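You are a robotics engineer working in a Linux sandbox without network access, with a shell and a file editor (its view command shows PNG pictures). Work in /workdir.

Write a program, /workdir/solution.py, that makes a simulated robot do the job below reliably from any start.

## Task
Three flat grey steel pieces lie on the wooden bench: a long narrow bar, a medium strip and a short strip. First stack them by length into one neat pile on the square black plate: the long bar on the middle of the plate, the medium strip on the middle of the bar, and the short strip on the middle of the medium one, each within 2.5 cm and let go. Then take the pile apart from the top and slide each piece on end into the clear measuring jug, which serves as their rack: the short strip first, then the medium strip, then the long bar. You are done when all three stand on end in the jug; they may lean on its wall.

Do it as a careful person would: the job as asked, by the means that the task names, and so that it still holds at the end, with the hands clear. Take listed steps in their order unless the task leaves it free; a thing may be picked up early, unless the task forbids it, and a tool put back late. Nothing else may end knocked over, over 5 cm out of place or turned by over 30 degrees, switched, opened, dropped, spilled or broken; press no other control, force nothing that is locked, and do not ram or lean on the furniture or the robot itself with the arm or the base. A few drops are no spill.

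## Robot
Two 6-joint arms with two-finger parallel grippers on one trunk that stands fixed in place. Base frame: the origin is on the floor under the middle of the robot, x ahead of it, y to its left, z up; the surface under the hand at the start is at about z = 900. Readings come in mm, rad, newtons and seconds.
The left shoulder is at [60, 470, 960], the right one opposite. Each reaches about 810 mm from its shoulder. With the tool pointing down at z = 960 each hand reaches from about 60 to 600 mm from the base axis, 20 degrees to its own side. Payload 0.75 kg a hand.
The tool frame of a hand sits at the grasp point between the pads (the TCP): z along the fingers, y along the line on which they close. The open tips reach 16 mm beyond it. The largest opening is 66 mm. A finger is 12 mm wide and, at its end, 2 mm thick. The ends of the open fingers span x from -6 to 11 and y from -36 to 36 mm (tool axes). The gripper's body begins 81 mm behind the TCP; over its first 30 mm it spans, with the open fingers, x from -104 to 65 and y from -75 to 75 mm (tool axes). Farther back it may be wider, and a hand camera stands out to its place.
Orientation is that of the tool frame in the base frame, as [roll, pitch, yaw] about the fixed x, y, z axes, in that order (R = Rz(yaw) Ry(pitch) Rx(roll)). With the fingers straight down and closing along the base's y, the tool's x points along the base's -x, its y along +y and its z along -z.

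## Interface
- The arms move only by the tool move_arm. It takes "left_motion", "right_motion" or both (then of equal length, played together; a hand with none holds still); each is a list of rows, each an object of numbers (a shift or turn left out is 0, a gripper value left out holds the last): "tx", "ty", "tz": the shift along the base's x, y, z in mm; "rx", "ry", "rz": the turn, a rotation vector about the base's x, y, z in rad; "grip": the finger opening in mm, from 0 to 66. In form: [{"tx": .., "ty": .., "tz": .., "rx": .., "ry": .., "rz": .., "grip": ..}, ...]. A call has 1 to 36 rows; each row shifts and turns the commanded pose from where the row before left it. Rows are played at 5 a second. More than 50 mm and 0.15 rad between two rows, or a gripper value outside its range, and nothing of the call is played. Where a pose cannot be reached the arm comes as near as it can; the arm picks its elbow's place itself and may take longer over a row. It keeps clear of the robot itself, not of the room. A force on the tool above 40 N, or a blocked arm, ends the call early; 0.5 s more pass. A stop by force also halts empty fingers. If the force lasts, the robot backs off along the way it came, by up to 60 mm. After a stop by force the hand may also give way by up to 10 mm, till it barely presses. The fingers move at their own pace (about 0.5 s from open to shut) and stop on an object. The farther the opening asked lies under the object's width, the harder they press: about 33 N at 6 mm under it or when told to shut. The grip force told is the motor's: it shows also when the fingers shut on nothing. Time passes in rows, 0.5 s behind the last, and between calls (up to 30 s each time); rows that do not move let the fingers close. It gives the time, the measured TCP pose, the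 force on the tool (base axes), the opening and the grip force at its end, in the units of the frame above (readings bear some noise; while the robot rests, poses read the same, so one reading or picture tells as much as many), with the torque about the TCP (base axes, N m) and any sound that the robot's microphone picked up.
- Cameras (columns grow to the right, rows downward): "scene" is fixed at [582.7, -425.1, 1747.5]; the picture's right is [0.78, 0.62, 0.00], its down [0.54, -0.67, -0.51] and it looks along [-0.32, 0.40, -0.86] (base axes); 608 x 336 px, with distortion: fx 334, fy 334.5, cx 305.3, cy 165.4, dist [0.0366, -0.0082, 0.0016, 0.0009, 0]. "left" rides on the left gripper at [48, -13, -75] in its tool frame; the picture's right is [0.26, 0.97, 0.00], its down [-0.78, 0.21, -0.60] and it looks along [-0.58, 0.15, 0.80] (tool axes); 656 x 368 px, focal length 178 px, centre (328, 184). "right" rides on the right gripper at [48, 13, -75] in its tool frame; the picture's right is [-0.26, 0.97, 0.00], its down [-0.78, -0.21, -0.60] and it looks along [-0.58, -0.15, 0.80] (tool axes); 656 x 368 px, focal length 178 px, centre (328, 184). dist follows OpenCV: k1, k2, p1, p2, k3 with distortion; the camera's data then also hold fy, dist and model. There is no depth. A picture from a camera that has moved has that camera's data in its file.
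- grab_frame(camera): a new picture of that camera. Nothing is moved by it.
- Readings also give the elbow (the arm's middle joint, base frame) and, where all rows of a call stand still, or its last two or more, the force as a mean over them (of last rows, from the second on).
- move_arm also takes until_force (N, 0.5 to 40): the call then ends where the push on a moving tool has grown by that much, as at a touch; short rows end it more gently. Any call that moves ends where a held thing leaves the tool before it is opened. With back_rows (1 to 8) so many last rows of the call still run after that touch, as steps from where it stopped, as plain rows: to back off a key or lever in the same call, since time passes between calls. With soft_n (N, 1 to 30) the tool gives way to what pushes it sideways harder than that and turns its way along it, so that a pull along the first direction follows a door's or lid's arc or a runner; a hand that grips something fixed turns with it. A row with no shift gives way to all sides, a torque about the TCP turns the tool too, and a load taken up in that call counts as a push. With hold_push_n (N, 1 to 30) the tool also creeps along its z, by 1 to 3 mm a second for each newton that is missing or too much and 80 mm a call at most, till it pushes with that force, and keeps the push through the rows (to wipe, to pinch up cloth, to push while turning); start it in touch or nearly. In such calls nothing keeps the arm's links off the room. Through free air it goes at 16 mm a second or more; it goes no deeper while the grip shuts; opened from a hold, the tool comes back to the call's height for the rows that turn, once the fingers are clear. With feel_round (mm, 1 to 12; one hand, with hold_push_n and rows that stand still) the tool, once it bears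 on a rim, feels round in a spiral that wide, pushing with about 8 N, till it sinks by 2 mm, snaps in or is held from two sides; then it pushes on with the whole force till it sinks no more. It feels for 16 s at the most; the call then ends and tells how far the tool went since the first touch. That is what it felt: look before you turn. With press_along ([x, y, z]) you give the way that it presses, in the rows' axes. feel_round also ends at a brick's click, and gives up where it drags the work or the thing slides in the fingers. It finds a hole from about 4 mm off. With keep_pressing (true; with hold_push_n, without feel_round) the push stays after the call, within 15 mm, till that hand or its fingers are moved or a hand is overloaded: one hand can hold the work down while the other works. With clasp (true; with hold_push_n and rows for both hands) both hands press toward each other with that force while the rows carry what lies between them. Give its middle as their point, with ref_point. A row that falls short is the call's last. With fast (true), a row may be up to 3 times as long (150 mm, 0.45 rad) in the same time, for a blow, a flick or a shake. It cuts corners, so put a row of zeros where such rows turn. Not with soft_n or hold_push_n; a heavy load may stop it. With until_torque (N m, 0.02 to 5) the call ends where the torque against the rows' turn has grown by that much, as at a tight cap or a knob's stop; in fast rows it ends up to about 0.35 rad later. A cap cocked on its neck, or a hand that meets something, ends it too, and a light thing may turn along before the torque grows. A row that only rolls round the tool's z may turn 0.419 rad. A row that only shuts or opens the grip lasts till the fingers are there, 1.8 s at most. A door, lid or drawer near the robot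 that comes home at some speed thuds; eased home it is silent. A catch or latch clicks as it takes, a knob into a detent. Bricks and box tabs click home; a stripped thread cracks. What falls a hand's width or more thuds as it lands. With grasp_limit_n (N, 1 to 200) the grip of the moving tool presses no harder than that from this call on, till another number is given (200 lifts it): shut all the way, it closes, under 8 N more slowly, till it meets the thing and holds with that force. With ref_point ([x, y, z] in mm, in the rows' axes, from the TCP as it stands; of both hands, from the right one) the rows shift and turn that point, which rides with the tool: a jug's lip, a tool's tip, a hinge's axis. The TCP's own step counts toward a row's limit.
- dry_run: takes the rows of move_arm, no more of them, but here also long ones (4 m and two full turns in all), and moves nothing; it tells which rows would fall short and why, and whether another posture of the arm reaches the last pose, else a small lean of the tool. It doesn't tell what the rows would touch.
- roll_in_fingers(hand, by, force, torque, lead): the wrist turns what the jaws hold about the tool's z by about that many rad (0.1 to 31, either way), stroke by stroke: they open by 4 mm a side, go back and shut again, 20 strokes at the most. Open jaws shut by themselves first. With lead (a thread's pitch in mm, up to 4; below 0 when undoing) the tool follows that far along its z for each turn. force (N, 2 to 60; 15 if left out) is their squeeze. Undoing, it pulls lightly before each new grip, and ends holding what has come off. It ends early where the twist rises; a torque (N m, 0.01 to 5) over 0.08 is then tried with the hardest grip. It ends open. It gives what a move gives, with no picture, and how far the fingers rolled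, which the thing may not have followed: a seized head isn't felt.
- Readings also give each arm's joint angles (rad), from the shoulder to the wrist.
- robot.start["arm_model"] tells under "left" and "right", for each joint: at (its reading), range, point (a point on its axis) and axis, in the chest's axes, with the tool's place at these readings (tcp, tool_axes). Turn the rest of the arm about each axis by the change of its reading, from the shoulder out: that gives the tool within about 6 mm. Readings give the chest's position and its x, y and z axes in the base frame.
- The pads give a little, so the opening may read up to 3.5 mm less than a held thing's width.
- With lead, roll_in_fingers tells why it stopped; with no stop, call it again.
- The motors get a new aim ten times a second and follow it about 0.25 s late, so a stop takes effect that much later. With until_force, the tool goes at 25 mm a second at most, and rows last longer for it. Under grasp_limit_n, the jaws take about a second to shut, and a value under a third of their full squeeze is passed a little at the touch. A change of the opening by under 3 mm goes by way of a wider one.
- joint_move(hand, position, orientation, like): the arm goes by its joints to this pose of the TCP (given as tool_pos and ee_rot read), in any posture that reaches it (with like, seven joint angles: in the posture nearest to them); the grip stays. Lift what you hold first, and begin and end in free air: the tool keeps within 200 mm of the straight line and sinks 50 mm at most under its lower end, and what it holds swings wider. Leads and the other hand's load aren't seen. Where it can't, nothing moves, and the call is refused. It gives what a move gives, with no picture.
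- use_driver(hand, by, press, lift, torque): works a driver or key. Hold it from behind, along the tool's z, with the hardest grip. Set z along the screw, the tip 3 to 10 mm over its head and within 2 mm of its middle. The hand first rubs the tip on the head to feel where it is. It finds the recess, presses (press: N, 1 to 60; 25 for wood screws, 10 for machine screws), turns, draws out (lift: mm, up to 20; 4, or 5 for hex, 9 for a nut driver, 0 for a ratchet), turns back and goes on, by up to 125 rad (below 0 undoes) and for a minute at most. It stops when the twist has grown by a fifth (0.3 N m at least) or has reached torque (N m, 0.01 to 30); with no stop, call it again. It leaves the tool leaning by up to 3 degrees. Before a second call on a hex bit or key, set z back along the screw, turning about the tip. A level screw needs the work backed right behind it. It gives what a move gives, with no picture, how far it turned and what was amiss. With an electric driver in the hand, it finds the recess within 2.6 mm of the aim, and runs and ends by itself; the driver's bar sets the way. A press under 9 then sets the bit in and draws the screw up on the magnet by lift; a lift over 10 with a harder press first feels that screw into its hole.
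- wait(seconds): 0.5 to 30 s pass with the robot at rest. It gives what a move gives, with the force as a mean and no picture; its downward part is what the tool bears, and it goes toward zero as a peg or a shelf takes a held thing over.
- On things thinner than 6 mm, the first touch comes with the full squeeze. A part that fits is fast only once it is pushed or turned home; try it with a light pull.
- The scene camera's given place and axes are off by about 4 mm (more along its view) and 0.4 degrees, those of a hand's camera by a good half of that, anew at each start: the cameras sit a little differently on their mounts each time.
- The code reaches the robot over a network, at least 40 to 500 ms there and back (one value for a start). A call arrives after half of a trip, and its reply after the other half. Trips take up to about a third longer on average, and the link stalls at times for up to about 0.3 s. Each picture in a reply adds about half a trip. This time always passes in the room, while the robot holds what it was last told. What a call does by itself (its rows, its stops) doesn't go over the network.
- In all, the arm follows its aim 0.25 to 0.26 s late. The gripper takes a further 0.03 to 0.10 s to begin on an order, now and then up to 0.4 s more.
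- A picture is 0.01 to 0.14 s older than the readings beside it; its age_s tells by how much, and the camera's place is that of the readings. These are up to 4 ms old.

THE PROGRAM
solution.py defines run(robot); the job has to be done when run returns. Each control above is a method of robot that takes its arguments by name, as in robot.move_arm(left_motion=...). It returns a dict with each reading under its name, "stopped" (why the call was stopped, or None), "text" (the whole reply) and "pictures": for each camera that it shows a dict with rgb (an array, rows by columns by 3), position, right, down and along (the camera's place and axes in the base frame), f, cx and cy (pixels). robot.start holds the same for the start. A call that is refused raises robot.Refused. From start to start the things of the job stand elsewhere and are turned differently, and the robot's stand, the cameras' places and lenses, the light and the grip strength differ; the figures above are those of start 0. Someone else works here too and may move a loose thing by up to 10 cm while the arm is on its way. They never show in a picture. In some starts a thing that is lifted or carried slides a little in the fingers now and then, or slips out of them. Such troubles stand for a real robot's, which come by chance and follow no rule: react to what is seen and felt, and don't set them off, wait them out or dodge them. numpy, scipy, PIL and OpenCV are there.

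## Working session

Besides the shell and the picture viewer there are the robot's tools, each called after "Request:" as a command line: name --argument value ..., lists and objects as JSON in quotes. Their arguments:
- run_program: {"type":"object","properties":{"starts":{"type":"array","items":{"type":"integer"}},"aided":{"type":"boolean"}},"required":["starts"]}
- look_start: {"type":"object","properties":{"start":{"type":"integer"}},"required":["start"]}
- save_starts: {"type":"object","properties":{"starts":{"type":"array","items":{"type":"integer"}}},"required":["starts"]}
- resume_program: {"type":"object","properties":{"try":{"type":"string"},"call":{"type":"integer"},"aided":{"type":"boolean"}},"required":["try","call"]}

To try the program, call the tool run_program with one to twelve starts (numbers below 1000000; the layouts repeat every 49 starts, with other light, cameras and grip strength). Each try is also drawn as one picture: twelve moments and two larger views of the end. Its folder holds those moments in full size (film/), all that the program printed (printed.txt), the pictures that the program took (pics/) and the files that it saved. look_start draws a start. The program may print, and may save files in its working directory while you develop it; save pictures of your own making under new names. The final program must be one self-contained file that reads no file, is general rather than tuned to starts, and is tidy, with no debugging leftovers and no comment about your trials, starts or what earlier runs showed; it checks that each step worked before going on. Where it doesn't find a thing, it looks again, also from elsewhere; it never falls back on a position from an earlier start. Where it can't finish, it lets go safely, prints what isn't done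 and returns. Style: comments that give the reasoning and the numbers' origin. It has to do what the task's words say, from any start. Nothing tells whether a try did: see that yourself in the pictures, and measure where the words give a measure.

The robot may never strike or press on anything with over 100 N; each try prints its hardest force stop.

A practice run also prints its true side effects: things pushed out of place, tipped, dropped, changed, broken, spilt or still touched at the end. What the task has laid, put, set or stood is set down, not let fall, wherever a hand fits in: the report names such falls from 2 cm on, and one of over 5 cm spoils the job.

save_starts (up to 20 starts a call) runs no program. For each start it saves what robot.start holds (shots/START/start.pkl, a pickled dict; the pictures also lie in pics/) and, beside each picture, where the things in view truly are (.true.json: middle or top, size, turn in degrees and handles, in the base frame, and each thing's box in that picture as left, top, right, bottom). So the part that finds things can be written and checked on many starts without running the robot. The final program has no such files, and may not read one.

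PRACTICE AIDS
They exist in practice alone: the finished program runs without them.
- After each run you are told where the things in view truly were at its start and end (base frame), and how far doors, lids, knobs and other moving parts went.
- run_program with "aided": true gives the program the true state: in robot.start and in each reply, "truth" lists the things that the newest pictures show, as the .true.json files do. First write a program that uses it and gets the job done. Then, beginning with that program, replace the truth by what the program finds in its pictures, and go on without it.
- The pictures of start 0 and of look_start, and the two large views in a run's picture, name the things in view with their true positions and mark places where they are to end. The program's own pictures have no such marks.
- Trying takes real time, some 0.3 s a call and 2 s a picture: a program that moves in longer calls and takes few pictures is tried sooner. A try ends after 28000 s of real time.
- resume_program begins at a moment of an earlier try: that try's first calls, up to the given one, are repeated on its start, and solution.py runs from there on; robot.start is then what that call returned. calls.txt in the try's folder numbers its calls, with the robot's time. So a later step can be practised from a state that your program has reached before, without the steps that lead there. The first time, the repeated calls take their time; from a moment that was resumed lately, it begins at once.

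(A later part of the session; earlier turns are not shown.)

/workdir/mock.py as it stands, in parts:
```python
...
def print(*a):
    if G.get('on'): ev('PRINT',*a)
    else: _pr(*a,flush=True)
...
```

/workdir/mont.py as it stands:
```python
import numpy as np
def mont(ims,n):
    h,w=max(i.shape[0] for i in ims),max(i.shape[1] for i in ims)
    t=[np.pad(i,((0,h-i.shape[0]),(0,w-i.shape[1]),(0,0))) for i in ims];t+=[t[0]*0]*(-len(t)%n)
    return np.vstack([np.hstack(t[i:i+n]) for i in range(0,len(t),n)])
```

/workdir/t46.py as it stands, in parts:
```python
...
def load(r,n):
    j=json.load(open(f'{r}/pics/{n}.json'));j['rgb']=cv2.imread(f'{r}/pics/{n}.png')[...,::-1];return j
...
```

Request:
run_program --starts '[600,601,602,603,604,605,606,607,608,609,610,611]'

```text
start 600: the program ran to its end; ended at 539 s after 433 calls; force stops 0; side effects: none; picture: runs/055_start600/film.png
truly, at the start (base frame, mm): sawn flat bar middle [516.0, -243.0, 905.0], turned 180.0 degrees; scaly cover plate middle [427.0, -117.0, 903.0], turned -98.0 degrees; long butt strip middle [533.0, -408.0, 904.0], turned 180.0 degrees; short butt strip middle [345.0, 179.0, 904.0], turned 180.0 degrees; water jug middle [478.0, 60.0, 972.0], turned -166.0 degrees; right fitting bench drawer middle [448.0, -179.0, 778.0], slid to 0.0 (shut 0.0, open 415.0)
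truly, at the end (base frame, mm): sawn flat bar middle [507.0, 49.0, 1007.0], turned -43.0 degrees; scaly cover plate middle [427.0, -117.0, 903.0], turned -98.0 degrees; long butt strip middle [506.0, 52.0, 975.0], turned -43.0 degrees; short butt strip middle [512.0, 46.0, 962.0], turned -43.0 degrees
truly, parts that move: right fitting bench drawer slides from 0 (shut) to 415 (open) mm: 0 at the start, 0 to 0 on the way, 0 at the end
Done: the pile was built, and all three pieces stand in the jug.

start 601: the program ran to its end; ended at 525 s after 377 calls; force stops 0; side effects: none; picture: runs/055_start601/film.png
truly, at the start (base frame, mm): sawn flat bar middle [496.0, -238.0, 905.0], turned -180.0 degrees; scaly cover plate middle [436.0, -73.0, 903.0], turned -138.0 degrees; long butt strip middle [379.0, -389.0, 904.0], turned -180.0 degrees; short butt strip middle [453.0, 253.0, 904.0], turned -180.0 degrees; water jug middle [436.0, 116.0, 972.0], turned 176.0 degrees; right fitting bench drawer middle [498.0, -179.0, 778.0], slid to 0.0 (shut 0.0, open 415.0)
truly, at the end (base frame, mm): sawn flat bar middle [456.0, 99.0, 1004.0], turned -56.0 degrees; scaly cover plate middle [436.0, -73.0, 903.0], turned -138.0 degrees; long butt strip middle [462.0, 91.0, 976.0], turned -56.0 degrees; short butt strip middle [471.0, 87.0, 963.0], turned -56.0 degrees
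truly, parts that move: right fitting bench drawer slides from 0 (shut) to 415 (open) mm: 0 at the start, 0 to 0 on the way, 0 at the end; vice jaw slides from 0 (shut) to 80 (open) mm: -0 at the start, -0 to -0 on the way, -0 at the end; left fitting bench drawer slides from 0 (shut) to 415 (open) mm: 0 at the start, 0 to 0 on the way, 0 at the end
Done: the pile was built, and all three pieces stand in the jug.

start 602: the program ran to its end; ended at 663 s after 490 calls; force stops 0; side effects: none; picture: runs/055_start602/film.png
truly, at the start (base frame, mm): sawn flat bar middle [375.0, -354.0, 905.0], turned 180.0 degrees; scaly cover plate middle [413.0, -209.0, 903.0], turned -178.0 degrees; long butt strip middle [360.0, -441.0, 904.0], turned 180.0 degrees; short butt strip middle [477.0, 199.0, 904.0], turned 180.0 degrees; jug top [416.0, 17.0, 904.0], turned -30.0 degrees; vice jaw middle [255.0, 720.0, 970.0], slid to -0.0 (shut 0.0, open 80.0); water jug middle [429.0, 9.0, 972.0], turned -30.0 degrees; safety goggles middle [760.0, 400.0, 937.0], turned -90.0 degrees
truly, at the end (base frame, mm): sawn flat bar middle [428.0, 23.0, 1002.0], turned 53.0 degrees; scaly cover plate middle [413.0, -209.0, 903.0], turned -179.0 degrees; long butt strip middle [422.0, 19.0, 971.0], turned 53.0 degrees; short butt strip middle [432.0, 31.0, 962.0], turned -127.0 degrees; jug top [418.0, 11.0, 904.0], turned -32.0 degrees
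truly, parts that move: vice jaw slides from 0 (shut) to 80 (open) mm: -0 at the start, -0 to -0 on the way, -0 at the end; vice screw bar turns from 0 (shut) to 200 (open) degrees: -0 at the start, -0 to -0 on the way, -0 at the end
Trying again: the long bar has slipped out of the fingers.
Done: the pile was built, and all three pieces stand in the jug.

start 603: the program ran to its end; ended at 499 s after 378 calls; force stops 2, the hardest at 40 N; side effects: none; picture: runs/055_start603/film.png
truly, at the start (base frame, mm): sawn flat bar middle [526.0, -258.0, 905.0], turned -180.0 degrees; scaly cover plate middle [355.0, -100.0, 903.0], turned 112.0 degrees; long butt strip middle [547.0, -310.0, 904.0], turned -180.0 degrees; short butt strip middle [415.0, 288.0, 904.0], turned -180.0 degrees; water jug middle [476.0, 103.0, 972.0], turned -99.0 degrees; bench grinder wheels middle [550.0, -1080.0, 1025.0], turned to 0.0 degrees (shut 0.0, open 180.0)
truly, at the end (base frame, mm): sawn flat bar middle [504.0, 90.0, 1012.0], turned 140.0 degrees; scaly cover plate middle [355.0, -100.0, 903.0], turned 112.0 degrees; long butt strip middle [508.0, 91.0, 978.0], turned 140.0 degrees
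truly, parts that move: bench grinder wheels turns from 0 (shut) to 180 (open) degrees: 0 at the start, 0 to 0 on the way, 0 at the end; vice jaw slides from 0 (shut) to 80 (open) mm: -0 at the start, -0 to -0 on the way, -0 at the end; vice screw bar turns from 0 (shut) to 200 (open) degrees: -0 at the start, -0 to -0 on the way, -0 at the end
Done: the pile was built, and all three pieces stand in the jug.

start 604: the program ran to its end; ended at 449 s after 386 calls; force stops 0; side effects: none; picture: runs/055_start604/film.png
truly, at the start (base frame, mm): sawn flat bar middle [351.0, -181.0, 905.0], turned -180.0 degrees; scaly cover plate middle [359.0, -61.0, 903.0], turned 174.0 degrees; long butt strip middle [522.0, -261.0, 904.0], turned -180.0 degrees; short butt strip middle [320.0, 359.0, 904.0], turned -180.0 degrees; water jug middle [482.0, 119.0, 972.0], turned -91.0 degrees; right fitting bench drawer middle [448.0, -129.0, 778.0], slid to 0.0 (shut 0.0, open 415.0)
truly, at the end (base frame, mm): sawn flat bar middle [498.0, 123.0, 1002.0], turned 140.0 degrees; scaly cover plate middle [359.0, -61.0, 903.0], turned 174.0 degrees; long butt strip middle [493.0, 129.0, 971.0], turned 140.0 degrees; short butt strip middle [510.0, 113.0, 963.0], turned -40.0 degrees; vice jaw middle [255.0, 820.0, 970.0], slid to -0.0 (shut 0.0, open 80.0); vice screw bar middle [180.0, 820.0, 946.0], turned to -0.0 degrees (shut 0.0, open 200.0); left fitting bench drawer middle [448.0, 529.0, 778.0], slid to 0.0 (shut 0.0, open 415.0)
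truly, parts that move: right fitting bench drawer slides from 0 (shut) to 415 (open) mm: 0 at the start, 0 to 0 on the way, 0 at the end; vice jaw slides from 0 (shut) to 80 (open) mm: -0 at the start, -0 to -0 on the way, -0 at the end; left fitting bench drawer slides from 0 (shut) to 415 (open) mm: 0 at the start, 0 to 0 on the way, 0 at the end; vice screw bar turns from 0 (shut) to 200 (open) degrees: -0 at the start, -0 to -0 on the way, -0 at the end
Done: the pile was built, and all three pieces stand in the jug.

start 605: the program ran to its end; ended at 718 s after 581 calls; force stops 0; side effects: none; picture: runs/055_start605/film.png
truly, at the start (base frame, mm): sawn flat bar middle [637.0, -246.0, 905.0], turned -180.0 degrees; scaly cover plate middle [612.0, -94.0, 903.0], turned -158.0 degrees; long butt strip middle [562.0, -341.0, 904.0], turned -180.0 degrees; short butt strip middle [607.0, 320.0, 904.0], turned -180.0 degrees; water jug middle [596.0, 189.0, 972.0], turned 170.0 degrees
truly, at the end (base frame, mm): sawn flat bar middle [630.0, 170.0, 1000.0], turned 148.0 degrees; scaly cover plate middle [612.0, -94.0, 903.0], turned -159.0 degrees; long butt strip middle [627.0, 178.0, 970.0], turned 141.0 degrees; short butt strip middle [640.0, 170.0, 961.0], turned -39.0 degrees; vice jaw middle [305.0, 720.0, 970.0], slid to -0.0 (shut 0.0, open 80.0); vice screw bar middle [230.0, 720.0, 946.0], turned to -0.0 degrees (shut 0.0, open 200.0)
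truly, parts that move: vice jaw slides from 0 (shut) to 80 (open) mm: -0 at the start, -0 to -0 on the way, -0 at the end; vice screw bar turns from 0 (shut) to 200 (open) degrees: -0 at the start, -0 to -0 on the way, -0 at the end; right fitting bench drawer slides from 0 (shut) to 415 (open) mm: 0 at the start, 0 to 0 on the way, 0 at the end; left fitting bench drawer slides from 0 (shut) to 415 (open) mm: 0 at the start, 0 to 0 on the way, 0 at the end
Done: the pile was built, and all three pieces stand in the jug.

start 606: the program ran to its end; ended at 455 s after 371 calls; force stops 1, the hardest at 40 N; side effects: none; picture: runs/055_start606/film.png
truly, at the start (base frame, mm): sawn flat bar middle [348.0, -215.0, 905.0], turned 180.0 degrees; scaly cover plate middle [366.0, -95.0, 903.0], turned 8.0 degrees; long butt strip middle [416.0, -377.0, 904.0], turned 180.0 degrees; short butt strip middle [326.0, 281.0, 904.0], turned 180.0 degrees; water jug middle [538.0, 51.0, 972.0], turned -104.0 degrees
truly, at the end (base frame, mm): sawn flat bar middle [553.0, 55.0, 1002.0], turned 140.0 degrees; scaly cover plate middle [366.0, -95.0, 903.0], turned 8.0 degrees; long butt strip middle [551.0, 57.0, 972.0], turned 140.0 degrees; short butt strip middle [560.0, 50.0, 961.0], turned -40.0 degrees
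truly, parts that move: vice jaw slides from 0 (shut) to 80 (open) mm: -0 at the start, -0 to -0 on the way, -0 at the end; vice screw bar turns from 0 (shut) to 200 (open) degrees: -0 at the start, -0 to -0 on the way, -0 at the end; left fitting bench drawer slides from 0 (shut) to 415 (open) mm: 0 at the start, 0 to 0 on the way, 0 at the end
Done: the pile was built, and all three pieces stand in the jug.

start 607: the program ran to its end; ended at 460 s after 412 calls; force stops 0; side effects: none; picture: runs/055_start607/film.png
truly, at the start (base frame, mm): sawn flat bar middle [454.0, -119.0, 905.0], turned 180.0 degrees; scaly cover plate middle [356.0, -20.0, 903.0], turned 180.0 degrees; long butt strip middle [506.0, -206.0, 904.0], turned 180.0 degrees; short butt strip middle [421.0, 422.0, 904.0], turned 180.0 degrees; water jug middle [495.0, 137.0, 972.0], turned 5.0 degrees; right fitting bench drawer middle [498.0, -129.0, 778.0], slid to 0.0 (shut 0.0, open 415.0)
truly, at the end (base frame, mm): sawn flat bar middle [492.0, 127.0, 1003.0], turned 141.0 degrees; scaly cover plate middle [356.0, -20.0, 903.0], turned -180.0 degrees; long butt strip middle [500.0, 123.0, 976.0], turned 141.0 degrees; short butt strip middle [505.0, 116.0, 963.0], turned -39.0 degrees; vice jaw middle [305.0, 820.0, 970.0], slid to -0.0 (shut 0.0, open 80.0); vice screw bar middle [230.0, 820.0, 946.0], turned to -0.0 degrees (shut 0.0, open 200.0)
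truly, parts that move: right fitting bench drawer slides from 0 (shut) to 415 (open) mm: 0 at the start, 0 to 0 on the way, 0 at the end; vice jaw slides from 0 (shut) to 80 (open) mm: -0 at the start, -0 to -0 on the way, -0 at the end; vice screw bar turns from 0 (shut) to 200 (open) degrees: -0 at the start, -0 to -0 on the way, -0 at the end
Done: the pile was built, and all three pieces stand in the jug.

start 608: the program ran to its end; ended at 462 s after 391 calls; force stops 0; side effects: none; picture: runs/055_start608/film.png
truly, at the start (base frame, mm): sawn flat bar middle [453.0, -116.0, 905.0], turned 180.0 degrees; scaly cover plate middle [328.0, 71.0, 903.0], turned 160.0 degrees; long butt strip middle [466.0, -185.0, 904.0], turned 180.0 degrees; short butt strip middle [374.0, 334.0, 904.0], turned 180.0 degrees; jug top [537.0, 262.0, 904.0], turned -2.0 degrees; water jug middle [552.0, 261.0, 972.0], turned -2.0 degrees
truly, at the end (base frame, mm): sawn flat bar middle [552.0, 236.0, 1009.0], turned 132.0 degrees; scaly cover plate middle [328.0, 71.0, 903.0], turned 160.0 degrees; long butt strip middle [551.0, 236.0, 976.0], turned 132.0 degrees; short butt strip middle [562.0, 230.0, 963.0], turned -47.0 degrees; water jug middle [555.0, 253.0, 972.0], turned 0.0 degrees
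truly, parts that move: vice jaw slides from 0 (shut) to 80 (open) mm: -0 at the start, -0 to -0 on the way, -0 at the end; vice screw bar turns from 0 (shut) to 200 (open) degrees: -0 at the start, -0 to -0 on the way, -0 at the end
Trying again: the short strip does not lie where it was put.
Done: the pile was built, and all three pieces stand in the jug.

start 609: the program ran to its end; ended at 454 s after 406 calls; force stops 0; side effects: none; picture: runs/055_start609/film.png
truly, at the start (base frame, mm): sawn flat bar middle [475.0, -256.0, 905.0], turned -180.0 degrees; scaly cover plate middle [325.0, -127.0, 903.0], turned -142.0 degrees; long butt strip middle [476.0, -331.0, 904.0], turned -180.0 degrees; short butt strip middle [492.0, 282.0, 904.0], turned -180.0 degrees; water jug middle [534.0, 72.0, 972.0], turned -72.0 degrees
truly, at the end (base frame, mm): sawn flat bar middle [547.0, 69.0, 1006.0], turned 159.0 degrees; scaly cover plate middle [325.0, -127.0, 903.0], turned -142.0 degrees; long butt strip middle [532.0, 70.0, 969.0], turned 150.0 degrees; short butt strip middle [535.0, 68.0, 955.0], turned -30.0 degrees
truly, parts that move: vice jaw slides from 0 (shut) to 80 (open) mm: -0 at the start, -0 to -0 on the way, -0 at the end; vice screw bar turns from 0 (shut) to 200 (open) degrees: -0 at the start, -0 to -0 on the way, -0 at the end
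Done: the pile was built, and all three pieces stand in the jug.

start 610: the program ran to its end; ended at 425 s after 396 calls; force stops 0; side effects: none; picture: runs/055_start610/film.png
truly, at the start (base frame, mm): sawn flat bar middle [457.0, -132.0, 905.0], turned 180.0 degrees; scaly cover plate middle [396.0, -6.0, 903.0], turned 11.0 degrees; long butt strip middle [458.0, -288.0, 904.0], turned 180.0 degrees; short butt strip middle [513.0, 316.0, 904.0], turned 180.0 degrees; water jug middle [308.0, 193.0, 972.0], turned 101.0 degrees
truly, at the end (base frame, mm): sawn flat bar middle [323.0, 166.0, 1001.0], turned 136.0 degrees; scaly cover plate middle [396.0, -6.0, 903.0], turned 11.0 degrees; long butt strip middle [314.0, 168.0, 970.0], turned 142.0 degrees; short butt strip middle [331.0, 159.0, 962.0], turned -38.0 degrees; water jug middle [310.0, 193.0, 972.0], turned 100.0 degrees
truly, parts that move: vice jaw slides from 0 (shut) to 80 (open) mm: -0 at the start, -0 to -0 on the way, -0 at the end; vice screw bar turns from 0 (shut) to 200 (open) degrees: -0 at the start, -0 to -0 on the way, -0 at the end; right fitting bench drawer slides from 0 (shut) to 415 (open) mm: 0 at the start, 0 to 0 on the way, 0 at the end; left fitting bench drawer slides from 0 (shut) to 415 (open) mm: 0 at the start, 0 to 0 on the way, 0 at the end
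Done: the pile was built, and all three pieces stand in the jug.

start 611: the program ran to its end; ended at 436 s after 380 calls; force stops 0; side effects: none; picture: runs/055_start611/film.png
truly, at the start (base frame, mm): sawn flat bar middle [525.0, -156.0, 905.0], turned 180.0 degrees; scaly cover plate middle [440.0, -35.0, 903.0], turned -97.0 degrees; long butt strip middle [496.0, -281.0, 904.0], turned 180.0 degrees; short butt strip middle [443.0, 378.0, 904.0], turned 180.0 degrees; water jug middle [368.0, 164.0, 972.0], turned -60.0 degrees; bench grinder wheels middle [550.0, -1080.0, 1025.0], turned to 0.0 degrees (shut 0.0, open 180.0)
truly, at the end (base frame, mm): sawn flat bar middle [383.0, 164.0, 1012.0], turned -44.0 degrees; scaly cover plate middle [440.0, -35.0, 903.0], turned -97.0 degrees; long butt strip middle [386.0, 163.0, 978.0], turned -44.0 degrees; short butt strip middle [388.0, 157.0, 963.0], turned -44.0 degrees; vice jaw middle [255.0, 820.0, 970.0], slid to -0.0 (shut 0.0, open 80.0); vice screw bar middle [180.0, 820.0, 946.0], turned to -0.0 degrees (shut 0.0, open 200.0); water jug middle [371.0, 166.0, 972.0], turned -65.0 degrees
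truly, parts that move: bench grinder wheels turns from 0 (shut) to 180 (open) degrees: 0 at the start, 0 to 0 on the way, 0 at the end; vice jaw slides from 0 (shut) to 80 (open) mm: -0 at the start, -0 to -0 on the way, -0 at the end; vice screw bar turns from 0 (shut) to 200 (open) degrees: -0 at the start, -0 to -0 on the way, -0 at the end; right fitting bench drawer slides from 0 (shut) to 415 (open) mm: 0 at the start, 0 to 0 on the way, 0 at the end
Done: the pile was built, and all three pieces stand in the jug.
```

```bash
cd /workdir && export OMP_NUM_THREADS=1 && cp solution.py bak/c15a/final_055.py && python t44.py 'runs/055*'; cat t46.py; ls runs/055_start603/pics | tail -12; ls runs/055_start603/film
```

```text
"""Each piece measured where it is on top; jug after the 1st and 2nd piece. python t46.py 'runs/036*' "{start:(plate x,y,yaw, bar end x,y)}" """
import sys,glob,json,os
exec(open('final.py').read())
from dv import load as L0
st=L0(0)[0]
runs=sorted(glob.glob(sys.argv[1]));info=eval(sys.argv[2]);ends=[]
def gam(im,g=.6): return (255*(im/255.)**g).astype(np.uint8)
def load(r,n):
    j=json.load(open(f'{r}/pics/{n}.json'));j['rgb']=cv2.imread(f'{r}/pics/{n}.png')[...,::-1];return j
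for r in runs:
    px,py,pa,bx,by=info[int(r.split('start')[1])]
    names=[os.path.basename(p)[:-5] for p in sorted(glob.glob(r+'/pics/*.json'))];num=[int(n[:3]) for n in names]
    ks=[i for i in range(8,len(names)-1) if 'scene' in names[i] and num[i+1]==num[i]+1 and 'scene' not in names[i+1]]
    chk=[i for i in range(ks[0],len(names)) if 'scene' in names[i] and i-3 in ks and num[i-1]-num[i-2]>15]
    c=[i for i in range(max(ks[0]-7,0),ks[0]) if num[i+1]-num[i]>=17 and 'scene' not in names[i]][-1]
    for i in chk[:2]:
        n=names[i];P=Picture('scene',load(r,n));u,v=P.pixels(P.told,np.array([bx,by,975.])).astype(int)
        h=int(105*P.focal[0]/length(P.told[:3,3]-[bx,by,1000]))
        pad=cv2.copyMakeBorder(cv2.imread(f'{r}/pics/{n}.png'),200,200,200,200,0)
        a=cv2.resize(gam(pad[v+200-h:v+200+h,u+200-h:u+200+h],.7),(212,212),interpolation=cv2.INTER_CUBIC)
        cv2.putText(a,r[-3:]+' '+n[:3],(3,14),0,.5,(0,255,255),1);ends.append(a)
    at={};ok={}
    for top,i in ((BAR,chk[1]+1),(MEDIUM,chk[0]+1),(SHORT,c)):
        side=names[i][4:];w=World({s:Arm(s,st) for s in('left','right')});pic=Picture(side,load(r,names[i]))
        w.readings={side:pic.told@np.linalg.inv(w.arms[side].mount)};yaw=yaw_and_tilt(w.readings[side])[0]
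        w.put(PLATE,[px,py,pa*DEG],.3)
        for m in PIECES[:PIECES.index(top)+1]: w.put(m,at.get(m,[px,py,yaw]),10. if m==top else 1.)
        for _ in range(3): w.prepare(pic);conf=w.refine(pic,w.align(pic))
        at[top]=w.place(top);ok[top]=top in conf and PLATE in conf
    at[PLATE]=np.array([px,py,0])
    print(r[-3:],'offsets mm (bar, medium, short)',[round(float(length((at[m]-at[UNDER[m]])[:2])),1) if ok[m] else 'not measured' for m in PIECES])
t=ends+[ends[0]*0]*(-len(ends)%6);cv2.imwrite('dev/end.png',np.vstack([np.hstack(t[i:i+6]) for i in range(0,len(t),6)]))
365_left.json
365_left.png
368_left.json
368_left.png
379_scene.json
379_scene.png
380_left.json
380_left.png
408_left.json
408_left.png
417_scene.json
417_scene.png
00_0s.png
01_32s.png
02_60s.png
03_91s.png
04_114s.png
05_158s.png
06_196s.png
07_261s.png
08_307s.png
09_394s.png
10_453s.png
11_499s.pngTraceback (most recent call last):
  File "/workdir/t44.py", line 13, in <module>
    c=[i for i in range(max(k-7,0),k) if num[i+1]-num[i]>=17 and 'scene' not in names[i]][-1]
      ~~~~~~~~~~~~~~~~~~~~~~~~~~~~~~~~~~~~~~~~~~~~~~~~~~~~~~~~~~~~~~~~~~~~~~~~~~~~~~~~~~~^^^^
IndexError: list index out of range
```

View /workdir/runs/055_start603/film.png

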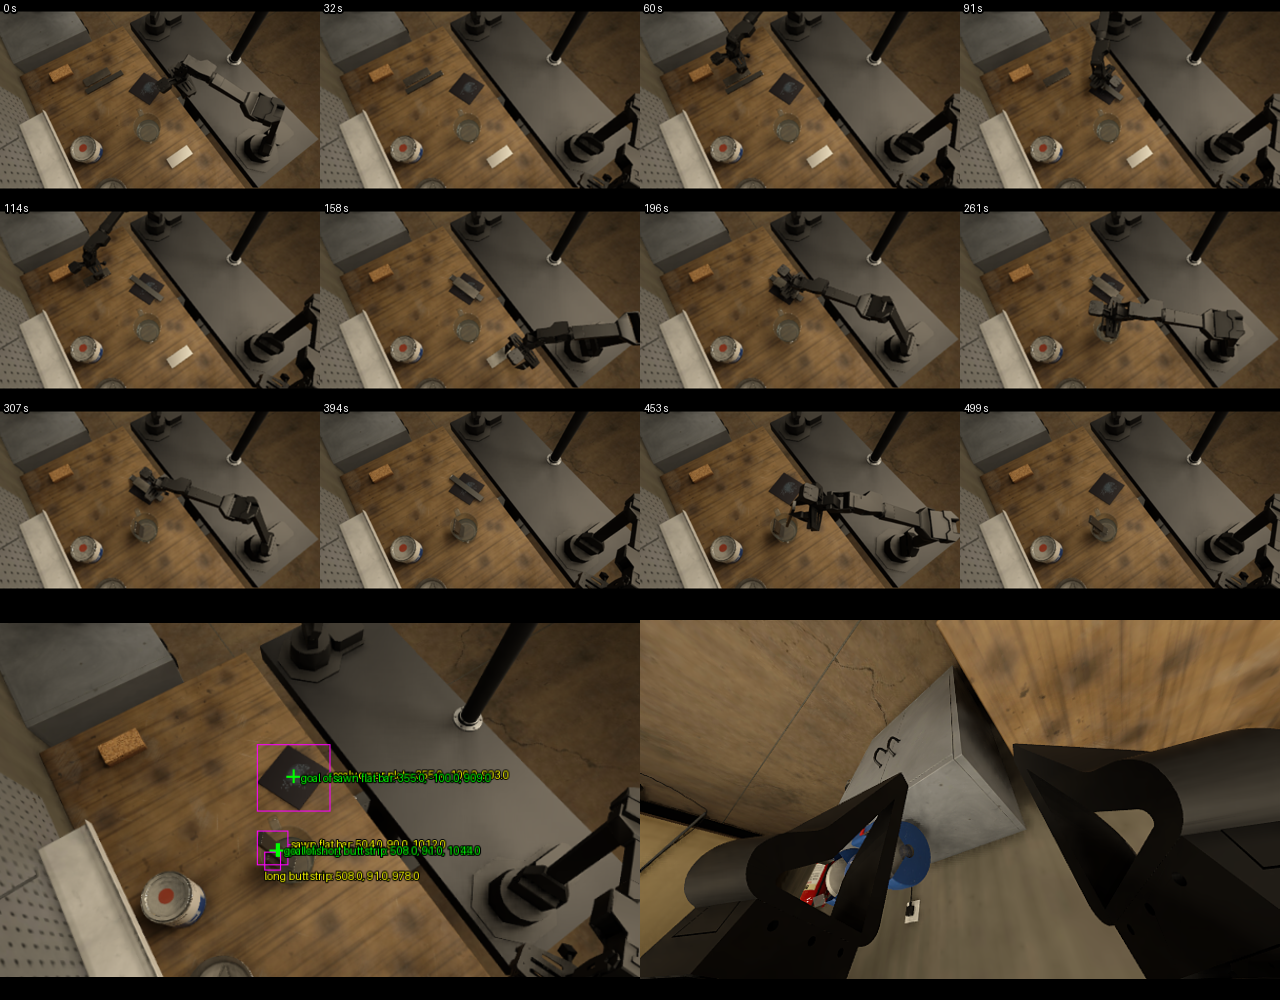

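```bash
cd /workdir && cat t44.py; sed -n 1,12p runs/055_start603/calls.txt | cut -c1-200; ls runs/055_start603/pics | grep png | tr '\n' ' '; echo; grep -n "grip" runs/055_start603/calls.txt | head -5 | cut -c1-200
```

```text
"""Close-ups of unaided runs: python t44.py 'runs/036*' -> dev/pile.png, dev/end.png"""
import sys,glob,json,os,re
import numpy as np,cv2
runs=sorted(glob.glob(sys.argv[1]))
piles,ends=[],[]
def gam(im,g=.6): return (255*(im/255.)**g).astype(np.uint8)
for r in runs:
    names=[os.path.basename(p)[:-5] for p in sorted(glob.glob(r+'/pics/*.json'))]
    num=[int(n[:3]) for n in names];J=[json.load(open(f'{r}/pics/{n}.json')) for n in names]
    # first look over the jug: a scene picture followed at once by a hand picture
    k=next(i for i in range(8,len(names)-1) if 'scene' in names[i] and num[i+1]==num[i]+1 and 'scene' not in names[i+1])
    # the look after the short strip was let go comes before the longest run of calls without a picture (feel + descend)
    c=[i for i in range(max(k-7,0),k) if num[i+1]-num[i]>=17 and 'scene' not in names[i]][-1]
    row=[]
    for i in (c-1,c):
        while 'scene' in names[i]: i-=1
        im=gam(cv2.imread(f'{r}/pics/{names[i]}.png'))[:290,168:488].copy()
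        cv2.putText(im,r[-3:]+' '+names[i],(3,14),0,.5,(0,255,255),1);row.append(im)
    piles.append(np.hstack(row))
    # the end: last scene picture round the jug, and the film's last moment
    j=J[-1];im=cv2.imread(f'{r}/pics/{names[-1]}.png')
    h=J[-2];p=np.array(h['position']);p=np.array([p[0],p[1],990.])
    R=np.array([j['right'],j['down'],j['along']]);l=R@(p-j['position']);u,v=(l[:2]/l[2]*j['f']+[j['cx'],j['cy']]).astype(int)
    pad=cv2.copyMakeBorder(im,80,80,80,80,0);a=cv2.resize(gam(pad[v+80-55:v+80+55,u+80-40:u+80+70]),(320,320),interpolation=cv2.INTER_CUBIC)
    cv2.putText(a,r[-3:],(3,14),0,.5,(0,255,255),1)
    f=gam(cv2.imread(sorted(glob.glob(r+'/film/*.png'))[-1]),.7);cv2.imwrite('dev/last_%s.png'%r[-3:],f)
    ends.append(a)
def mont(t,n):
    t=t+[t[0]*0]*(-len(t)%n);return np.vstack([np.hstack(t[i:i+n]) for i in range(0,len(t),n)])
cv2.imwrite('dev/pile0.png',mont(piles[:6],2));cv2.imwrite('dev/pile1.png',mont(piles[6:] or piles,2));cv2.imwrite('dev/end.png',mont(ends,4))
1 1.8 s move_arm
2 6.0 s move_arm
3 7.4 s move_arm
4 8.8 s move_arm
5 10.4 s move_arm
6 11.8 s move_arm
7 12.1 s grab_frame
8 16.4 s move_arm
9 20.2 s move_arm
10 21.7 s move_arm
11 22.0 s grab_frame
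12 23.6 s move_arm
000_left.png 000_right.png 000_scene.png 009_scene.png 014_right.png 019_right.png 028_left.png 033_left.png 042_right.png 056_right.png 065_right.png 066_scene.png 085_right.png 090_right.png 101_right.png 110_right.png 111_scene.png 126_right.png 135_left.png 148_left.png 156_left.png 157_scene.png 175_left.png 179_left.png 198_left.png 205_left.png 211_scene.png 212_left.png 240_left.png 250_scene.png 254_left.png 276_left.png 283_left.png 288_left.png 294_scene.png 295_left.png 324_left.png 334_scene.png 338_left.png 359_left.png 365_left.png 368_left.png 379_scene.png 380_left.png 408_left.png 417_scene.png 
```

```bash
cd /workdir && export OMP_NUM_THREADS=1 && python - <<'E'
s=open('t44.py').read()
s=s.replace("""    k=next(i for i in range(8,len(names)-1) if 'scene' in names[i] and num[i+1]==num[i]+1 and 'scene' not in names[i+1])
""","""    k=next(i for i in range(8,len(names)-1) if 'scene' in names[i] and num[i+1]==num[i]+1 and 'scene' not in names[i+1] and num[i]>150)
""").replace("range(max(k-7,0),k) if num[i+1]-num[i]>=17","range(max(k-12,0),k) if num[i+1]-num[i]>=15")
open('t44.py','w').write(s)
s=open('t46.py').read()
a=s.index("for r in runs:\n");b=s.index("t=ends+")
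body=s[a+len("for r in runs:\n"):b]
s=s[:a]+"def one(r):\n"+body+"for r in runs:\n    try: one(r)\n    except Exception as e: print(r[-3:],'script could not pick the pictures',repr(e))\n"+s[b:]
s=s.replace("range(max(ks[0]-7,0),ks[0]) if num[i+1]-num[i]>=17","range(max(ks[0]-12,0),ks[0]) if num[i+1]-num[i]>=15")
open('t46.py','w').write(s)
E
python t44.py 'runs/055*'; cp dev/end.png dev/end44.png
python t46.py 'runs/055*' "{600:(427,-117,-98,507,49),601:(436,-73,-138,456,99),602:(413,-209,-178,428,23),603:(355,-100,112,504,90),604:(359,-61,174,498,123),605:(612,-94,-158,630,170),606:(366,-95,8,553,55),607:(356,-20,180,492,127),608:(328,71,160,552,236),609:(325,-127,-142,547,69),610:(396,-6,11,323,166),611:(440,-35,-97,383,164)}"
```

```text
600 offsets mm (bar, medium, short) [3.3, 2.5, 2.1]
601 offsets mm (bar, medium, short) [2.1, 2.4, 7.9]
602 offsets mm (bar, medium, short) [2.9, 2.6, 1.7]
603 offsets mm (bar, medium, short) [2.4, 13.7, 11.5]
604 offsets mm (bar, medium, short) [3.8, 18.5, 23.2]
605 offsets mm (bar, medium, short) [5.7, 'not measured', 'not measured']
606 offsets mm (bar, medium, short) [3.3, 4.2, 1.4]
607 offsets mm (bar, medium, short) [2.5, 2.0, 0.7]
608 offsets mm (bar, medium, short) [12.2, 2.6, 17.6]
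609 offsets mm (bar, medium, short) [2.6, 2.9, 5.1]
610 offsets mm (bar, medium, short) [3.1, 2.0, 'not measured']
611 offsets mm (bar, medium, short) [0.6, 2.9, 4.5]
```

View /workdir/dev/pile0.png

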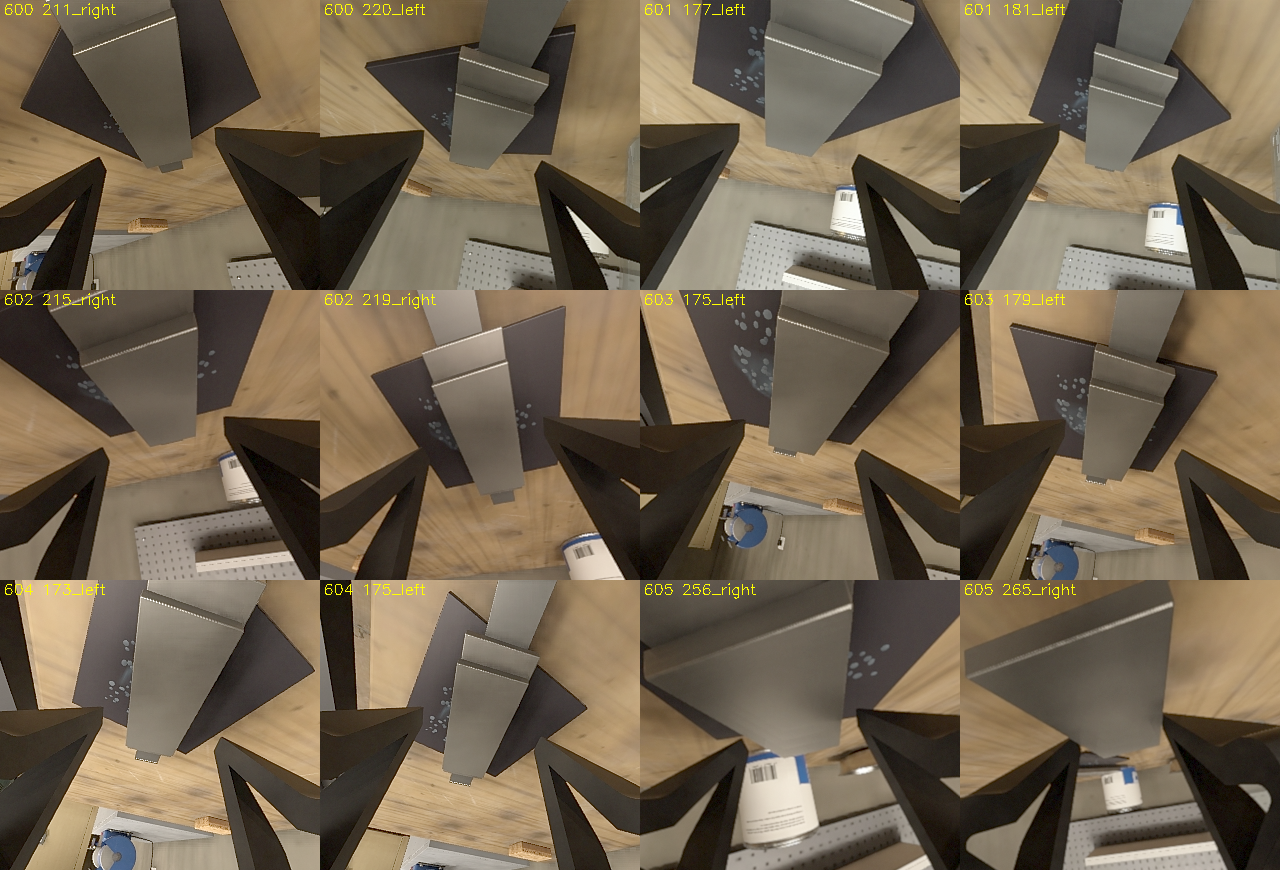

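View /workdir/dev/pile1.png

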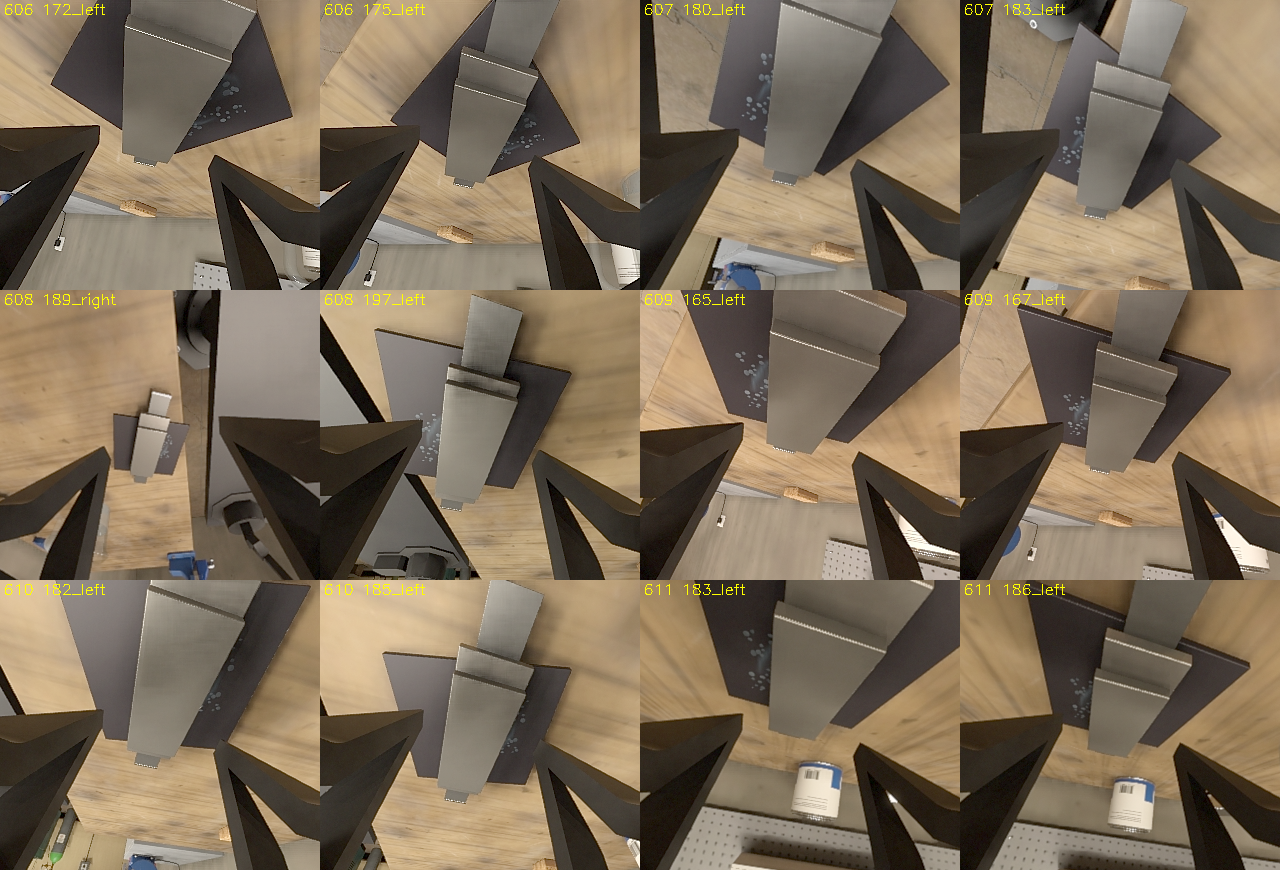

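```bash
cd /workdir && for s in 604 605 608; do ls runs/055_start$s/pics | grep png | sed 's/.png//' | tr '\n' ' '; echo; echo; done; cat mp.py; grep -n "def prepare" -A40 solution.py | head -150
```

```text
000_left 000_right 000_scene 009_scene 014_right 019_right 027_left 032_left 042_right 056_right 064_right 066_scene 082_right 087_right 101_right 109_right 110_scene 127_right 135_left 148_left 157_left 158_scene 173_left 175_left 196_left 203_left 206_left 212_scene 213_left 240_left 250_scene 254_left 275_left 282_left 287_scene 288_left 317_left 327_scene 331_left 352_left 359_left 365_scene 366_left 406_left 424_scene 

000_left 000_right 000_scene 009_scene 014_right 019_right 028_left 033_left 038_left 048_right 063_right 071_right 072_scene 087_right 092_right 105_right 113_right 114_scene 128_right 137_left 149_left 156_left 159_left 189_left 197_right 211_right 219_right 220_scene 236_right 238_right 256_right 265_right 280_right 288_left 301_left 309_left 312_left 317_scene 318_left 350_left 360_scene 364_right 384_right 390_right 392_right 420_right 428_left 441_left 448_left 450_left 455_scene 456_left 484_left 494_scene 498_right 520_right 526_right 558_right 565_left 576_left 583_left 588_scene 589_left 617_left 627_scene 

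000_left 000_right 000_scene 009_scene 014_right 019_right 028_left 032_left 042_right 053_right 062_right 063_scene 079_right 084_right 096_right 105_right 106_scene 123_right 131_left 144_left 152_left 153_scene 169_left 176_scene 180_left 189_right 197_left 218_left 225_left 227_left 232_scene 233_left 262_left 272_scene 276_left 296_left 302_left 306_left 311_scene 312_left 342_left 352_scene 356_left 375_left 381_left 383_left 388_scene 389_left 419_left 428_scene 

"""python mont.py RUN name... -> dev/a.png"""
import sys,glob,cv2,numpy as np
r=sys.argv[1];t=[]
for n in sys.argv[2:]:
    f=glob.glob(f'{r}/pics/{int(n):03d}_*.png')[0];im=cv2.imread(f);im=(255*(im/255.)**.65).astype(np.uint8)
    im=cv2.resize(im,(656,368));cv2.putText(im,f.split('/')[-1],(3,14),0,.5,(0,255,255),1);t.append(im)
t+=[t[0]*0]*(len(t)%2);cv2.imwrite('dev/a.png',np.vstack([np.hstack(t[i:i+2]) for i in range(0,len(t),2)]))
668:    def prepare(self, picture):
669-        """Let the estimate age since the last look, and read the wood's tint off the picture."""
670-        side = picture.source
671-        if side != "scene":
672-            last = self.looked_from.get(side, picture.told)
673-            self.looked_from[side] = picture.told
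674-            moved = length(picture.told[:3, 3] - last[:3, 3]) + 200 * length((picture.told - last)[:3, :3].ravel())
675-            kept, slot = np.exp(-(moved + 5) / 400), self.slot[side, "rest"]
676-            self.state[slot] *= kept
677-            self.covariance[slot] *= kept
678-            self.covariance[:, slot] *= kept
679-            self.covariance[slot, slot] += (1 - kept ** 2) * self.spread[slot] ** 2
680-        pixels = picture.pixels(self.camera(picture), WORKTOP)
681-        free = (sample(self.blind(picture, None), pixels) < 0.2) & (self.ground(WORKTOP, margin=10) == BENCH)
682-        picture.wood = np.percentile(tint(sample(picture.rgb, pixels[free]) if free.sum() > 30 else picture.rgb), 60)
683-
684-    def align(self, picture):
685-        """A first guess of the state that brings the known outlines onto the picture's edges.
686-
687-        It tries a grid over the three ways in which the outlines are least certain to lie.
688-        """
689-        blind = self.blind(picture, None)
690-        outlines = [self.outline(picture, name) for name in self.lying]
691-        if not outlines:
692-            return self.state
693-        views = [self.view(picture, o, self.state) for o in outlines]
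694-        pixels, normals = np.concatenate([v[0].mean(1) for v in views]), np.concatenate([v[1] for v in views])
695-        shown = sample(blind, pixels) < 0.2
696-        if shown.sum() < 6:
697-            return self.state
698-        values, vectors = np.linalg.eigh(self.covariance)
699-        root = vectors * np.sqrt(np.maximum(values, 0))
700-        rates = self.sensitivity(picture, outlines, self.state)[shown] @ root
701-        _, sizes, ways = np.linalg.svd(rates.reshape(-1, len(root)) / np.sqrt(shown.sum()), full_matrices=False)
702-        steps = np.stack(grid(*[np.linspace(-3, 3, 1 + 2 * int(min(s + 0.7, 13))) if s > 0.3 else [0]
703-                                for s in sizes[:3]]), -1)
704-        tried = pixels[shown] + np.einsum("nij,kj->kni", rates @ ways[:3].T, steps)
705-        inner, outer = tried - 2.5 * normals[shown], tried + 2.5 * normals[shown]
706-        contrast = picture.grey_edge(sample(picture.rgb, inner), sample(picture.rgb, outer))
707-        contrast = np.where(sample(blind, inner) + sample(blind, outer) < 0.2, contrast, 0.3)
708-        best = np.argmax(contrast.sum(1) - 0.3 * (steps ** 2).sum(1))
```

```bash
cd /workdir && python mp.py runs/055_start604 127 157 254 331 && cp dev/a.png dev/a1.png && python mp.py runs/055_start605 236 238 280 288 && cp dev/a.png dev/a2.png
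```

```text
(no output)
```

View /workdir/dev/a1.png

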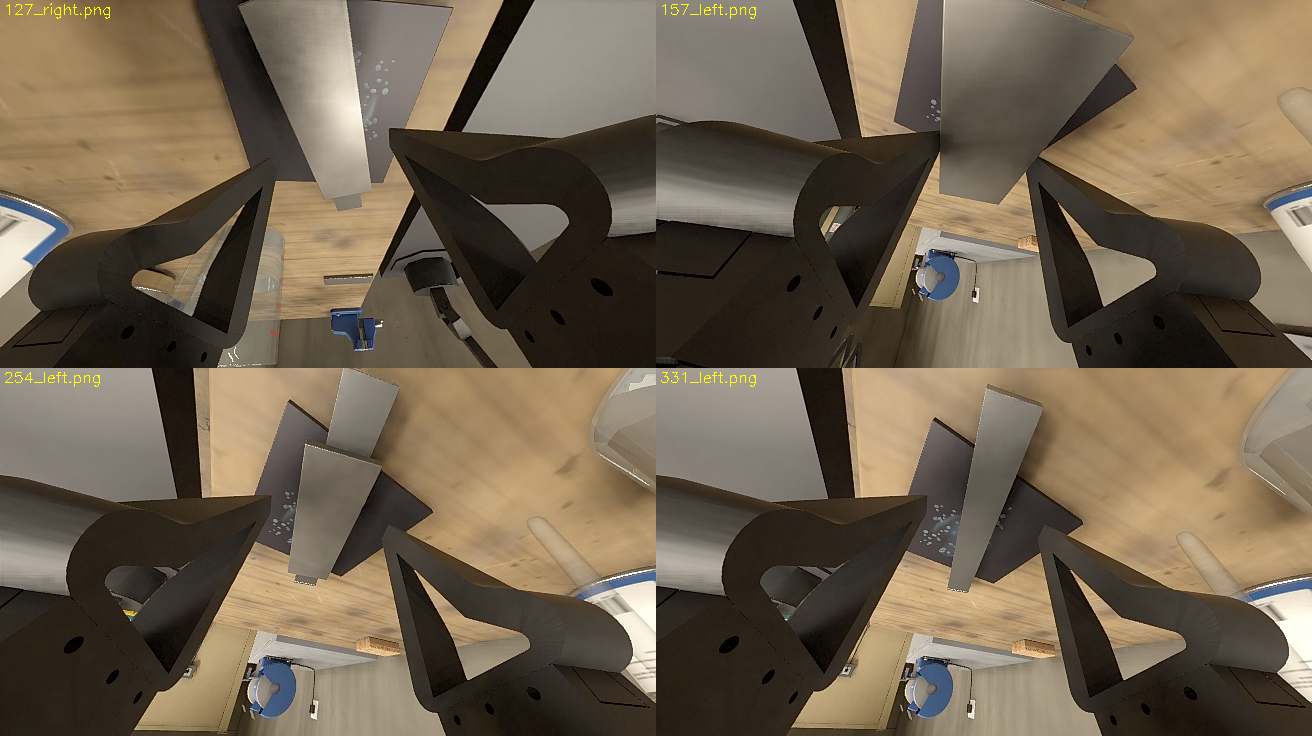

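View /workdir/dev/a2.png

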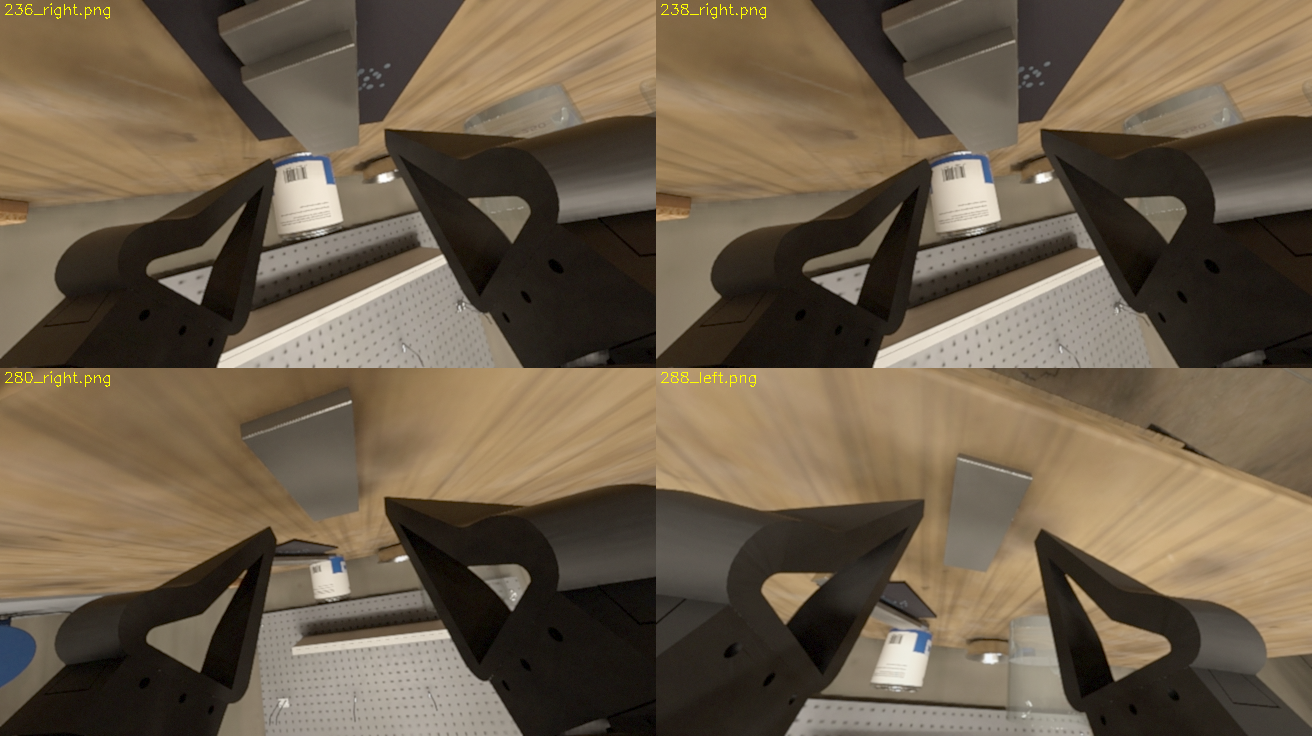

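```bash
cd /workdir && cat > t47.py <<'E'
"""top-down rectified views of pile pictures, at the heights of the three tops; scale bar 10 mm"""
import sys,json,glob,cv2,numpy as np
def rect(r,n,c,z,yaw):
    f=glob.glob(f'{r}/pics/{n:03d}_*.json')[0];j=json.load(open(f));im=cv2.imread(f[:-4]+'png');im=(255*(im/255.)**.6).astype(np.uint8)
    R=np.array([j['right'],j['down'],j['along']])
    u,v=np.meshgrid(np.arange(-150,150,.5),np.arange(-50,50,.5))
    a=np.array([np.cos(yaw),np.sin(yaw),0]);b=np.array([a[1],-a[0],0])
    P=np.array([c[0],c[1],z])+u[...,None]*a+v[...,None]*b
    l=(P-j['position'])@R.T;px=l[...,:2]/np.maximum(l[...,2:],1)*j['f']+[j['cx'],j['cy']]
    o=cv2.remap(im,px.astype(np.float32),None,cv2.INTER_CUBIC)
    for k in range(0,600,20): cv2.line(o,(k,190),(k,200 if k%100 else 180),(0,255,255))
    cv2.putText(o,f'{r[-3:]} {n} z{z}',(3,14),0,.5,(0,255,255),1);return o
def yaw_of(r,n):
    f=glob.glob(f'{r}/pics/{n:03d}_*.json')[0];j=json.load(open(f));s=1 if 'left' in f else -1
    y=.97*np.array(j['right'])+s*.21*np.array(j['down'])+s*.15*np.array(j['along']);return np.arctan2(-y[0],y[1])
cols=[]
for r,c,ns in eval(sys.argv[1]):
    cols.append(np.vstack([rect(r,n,c,z,yaw_of(r,n)) for n,z in ns]))
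cv2.imwrite('dev/a.png',np.hstack(cols))
E
python t47.py "[('runs/055_start604',(359,-61),[(254,916),(254,924),(175,924),(175,932)]),('runs/055_start608',(328,71),[(197,906),(197,916),(197,924),(197,932)])]"
```

```text
(no output)
```

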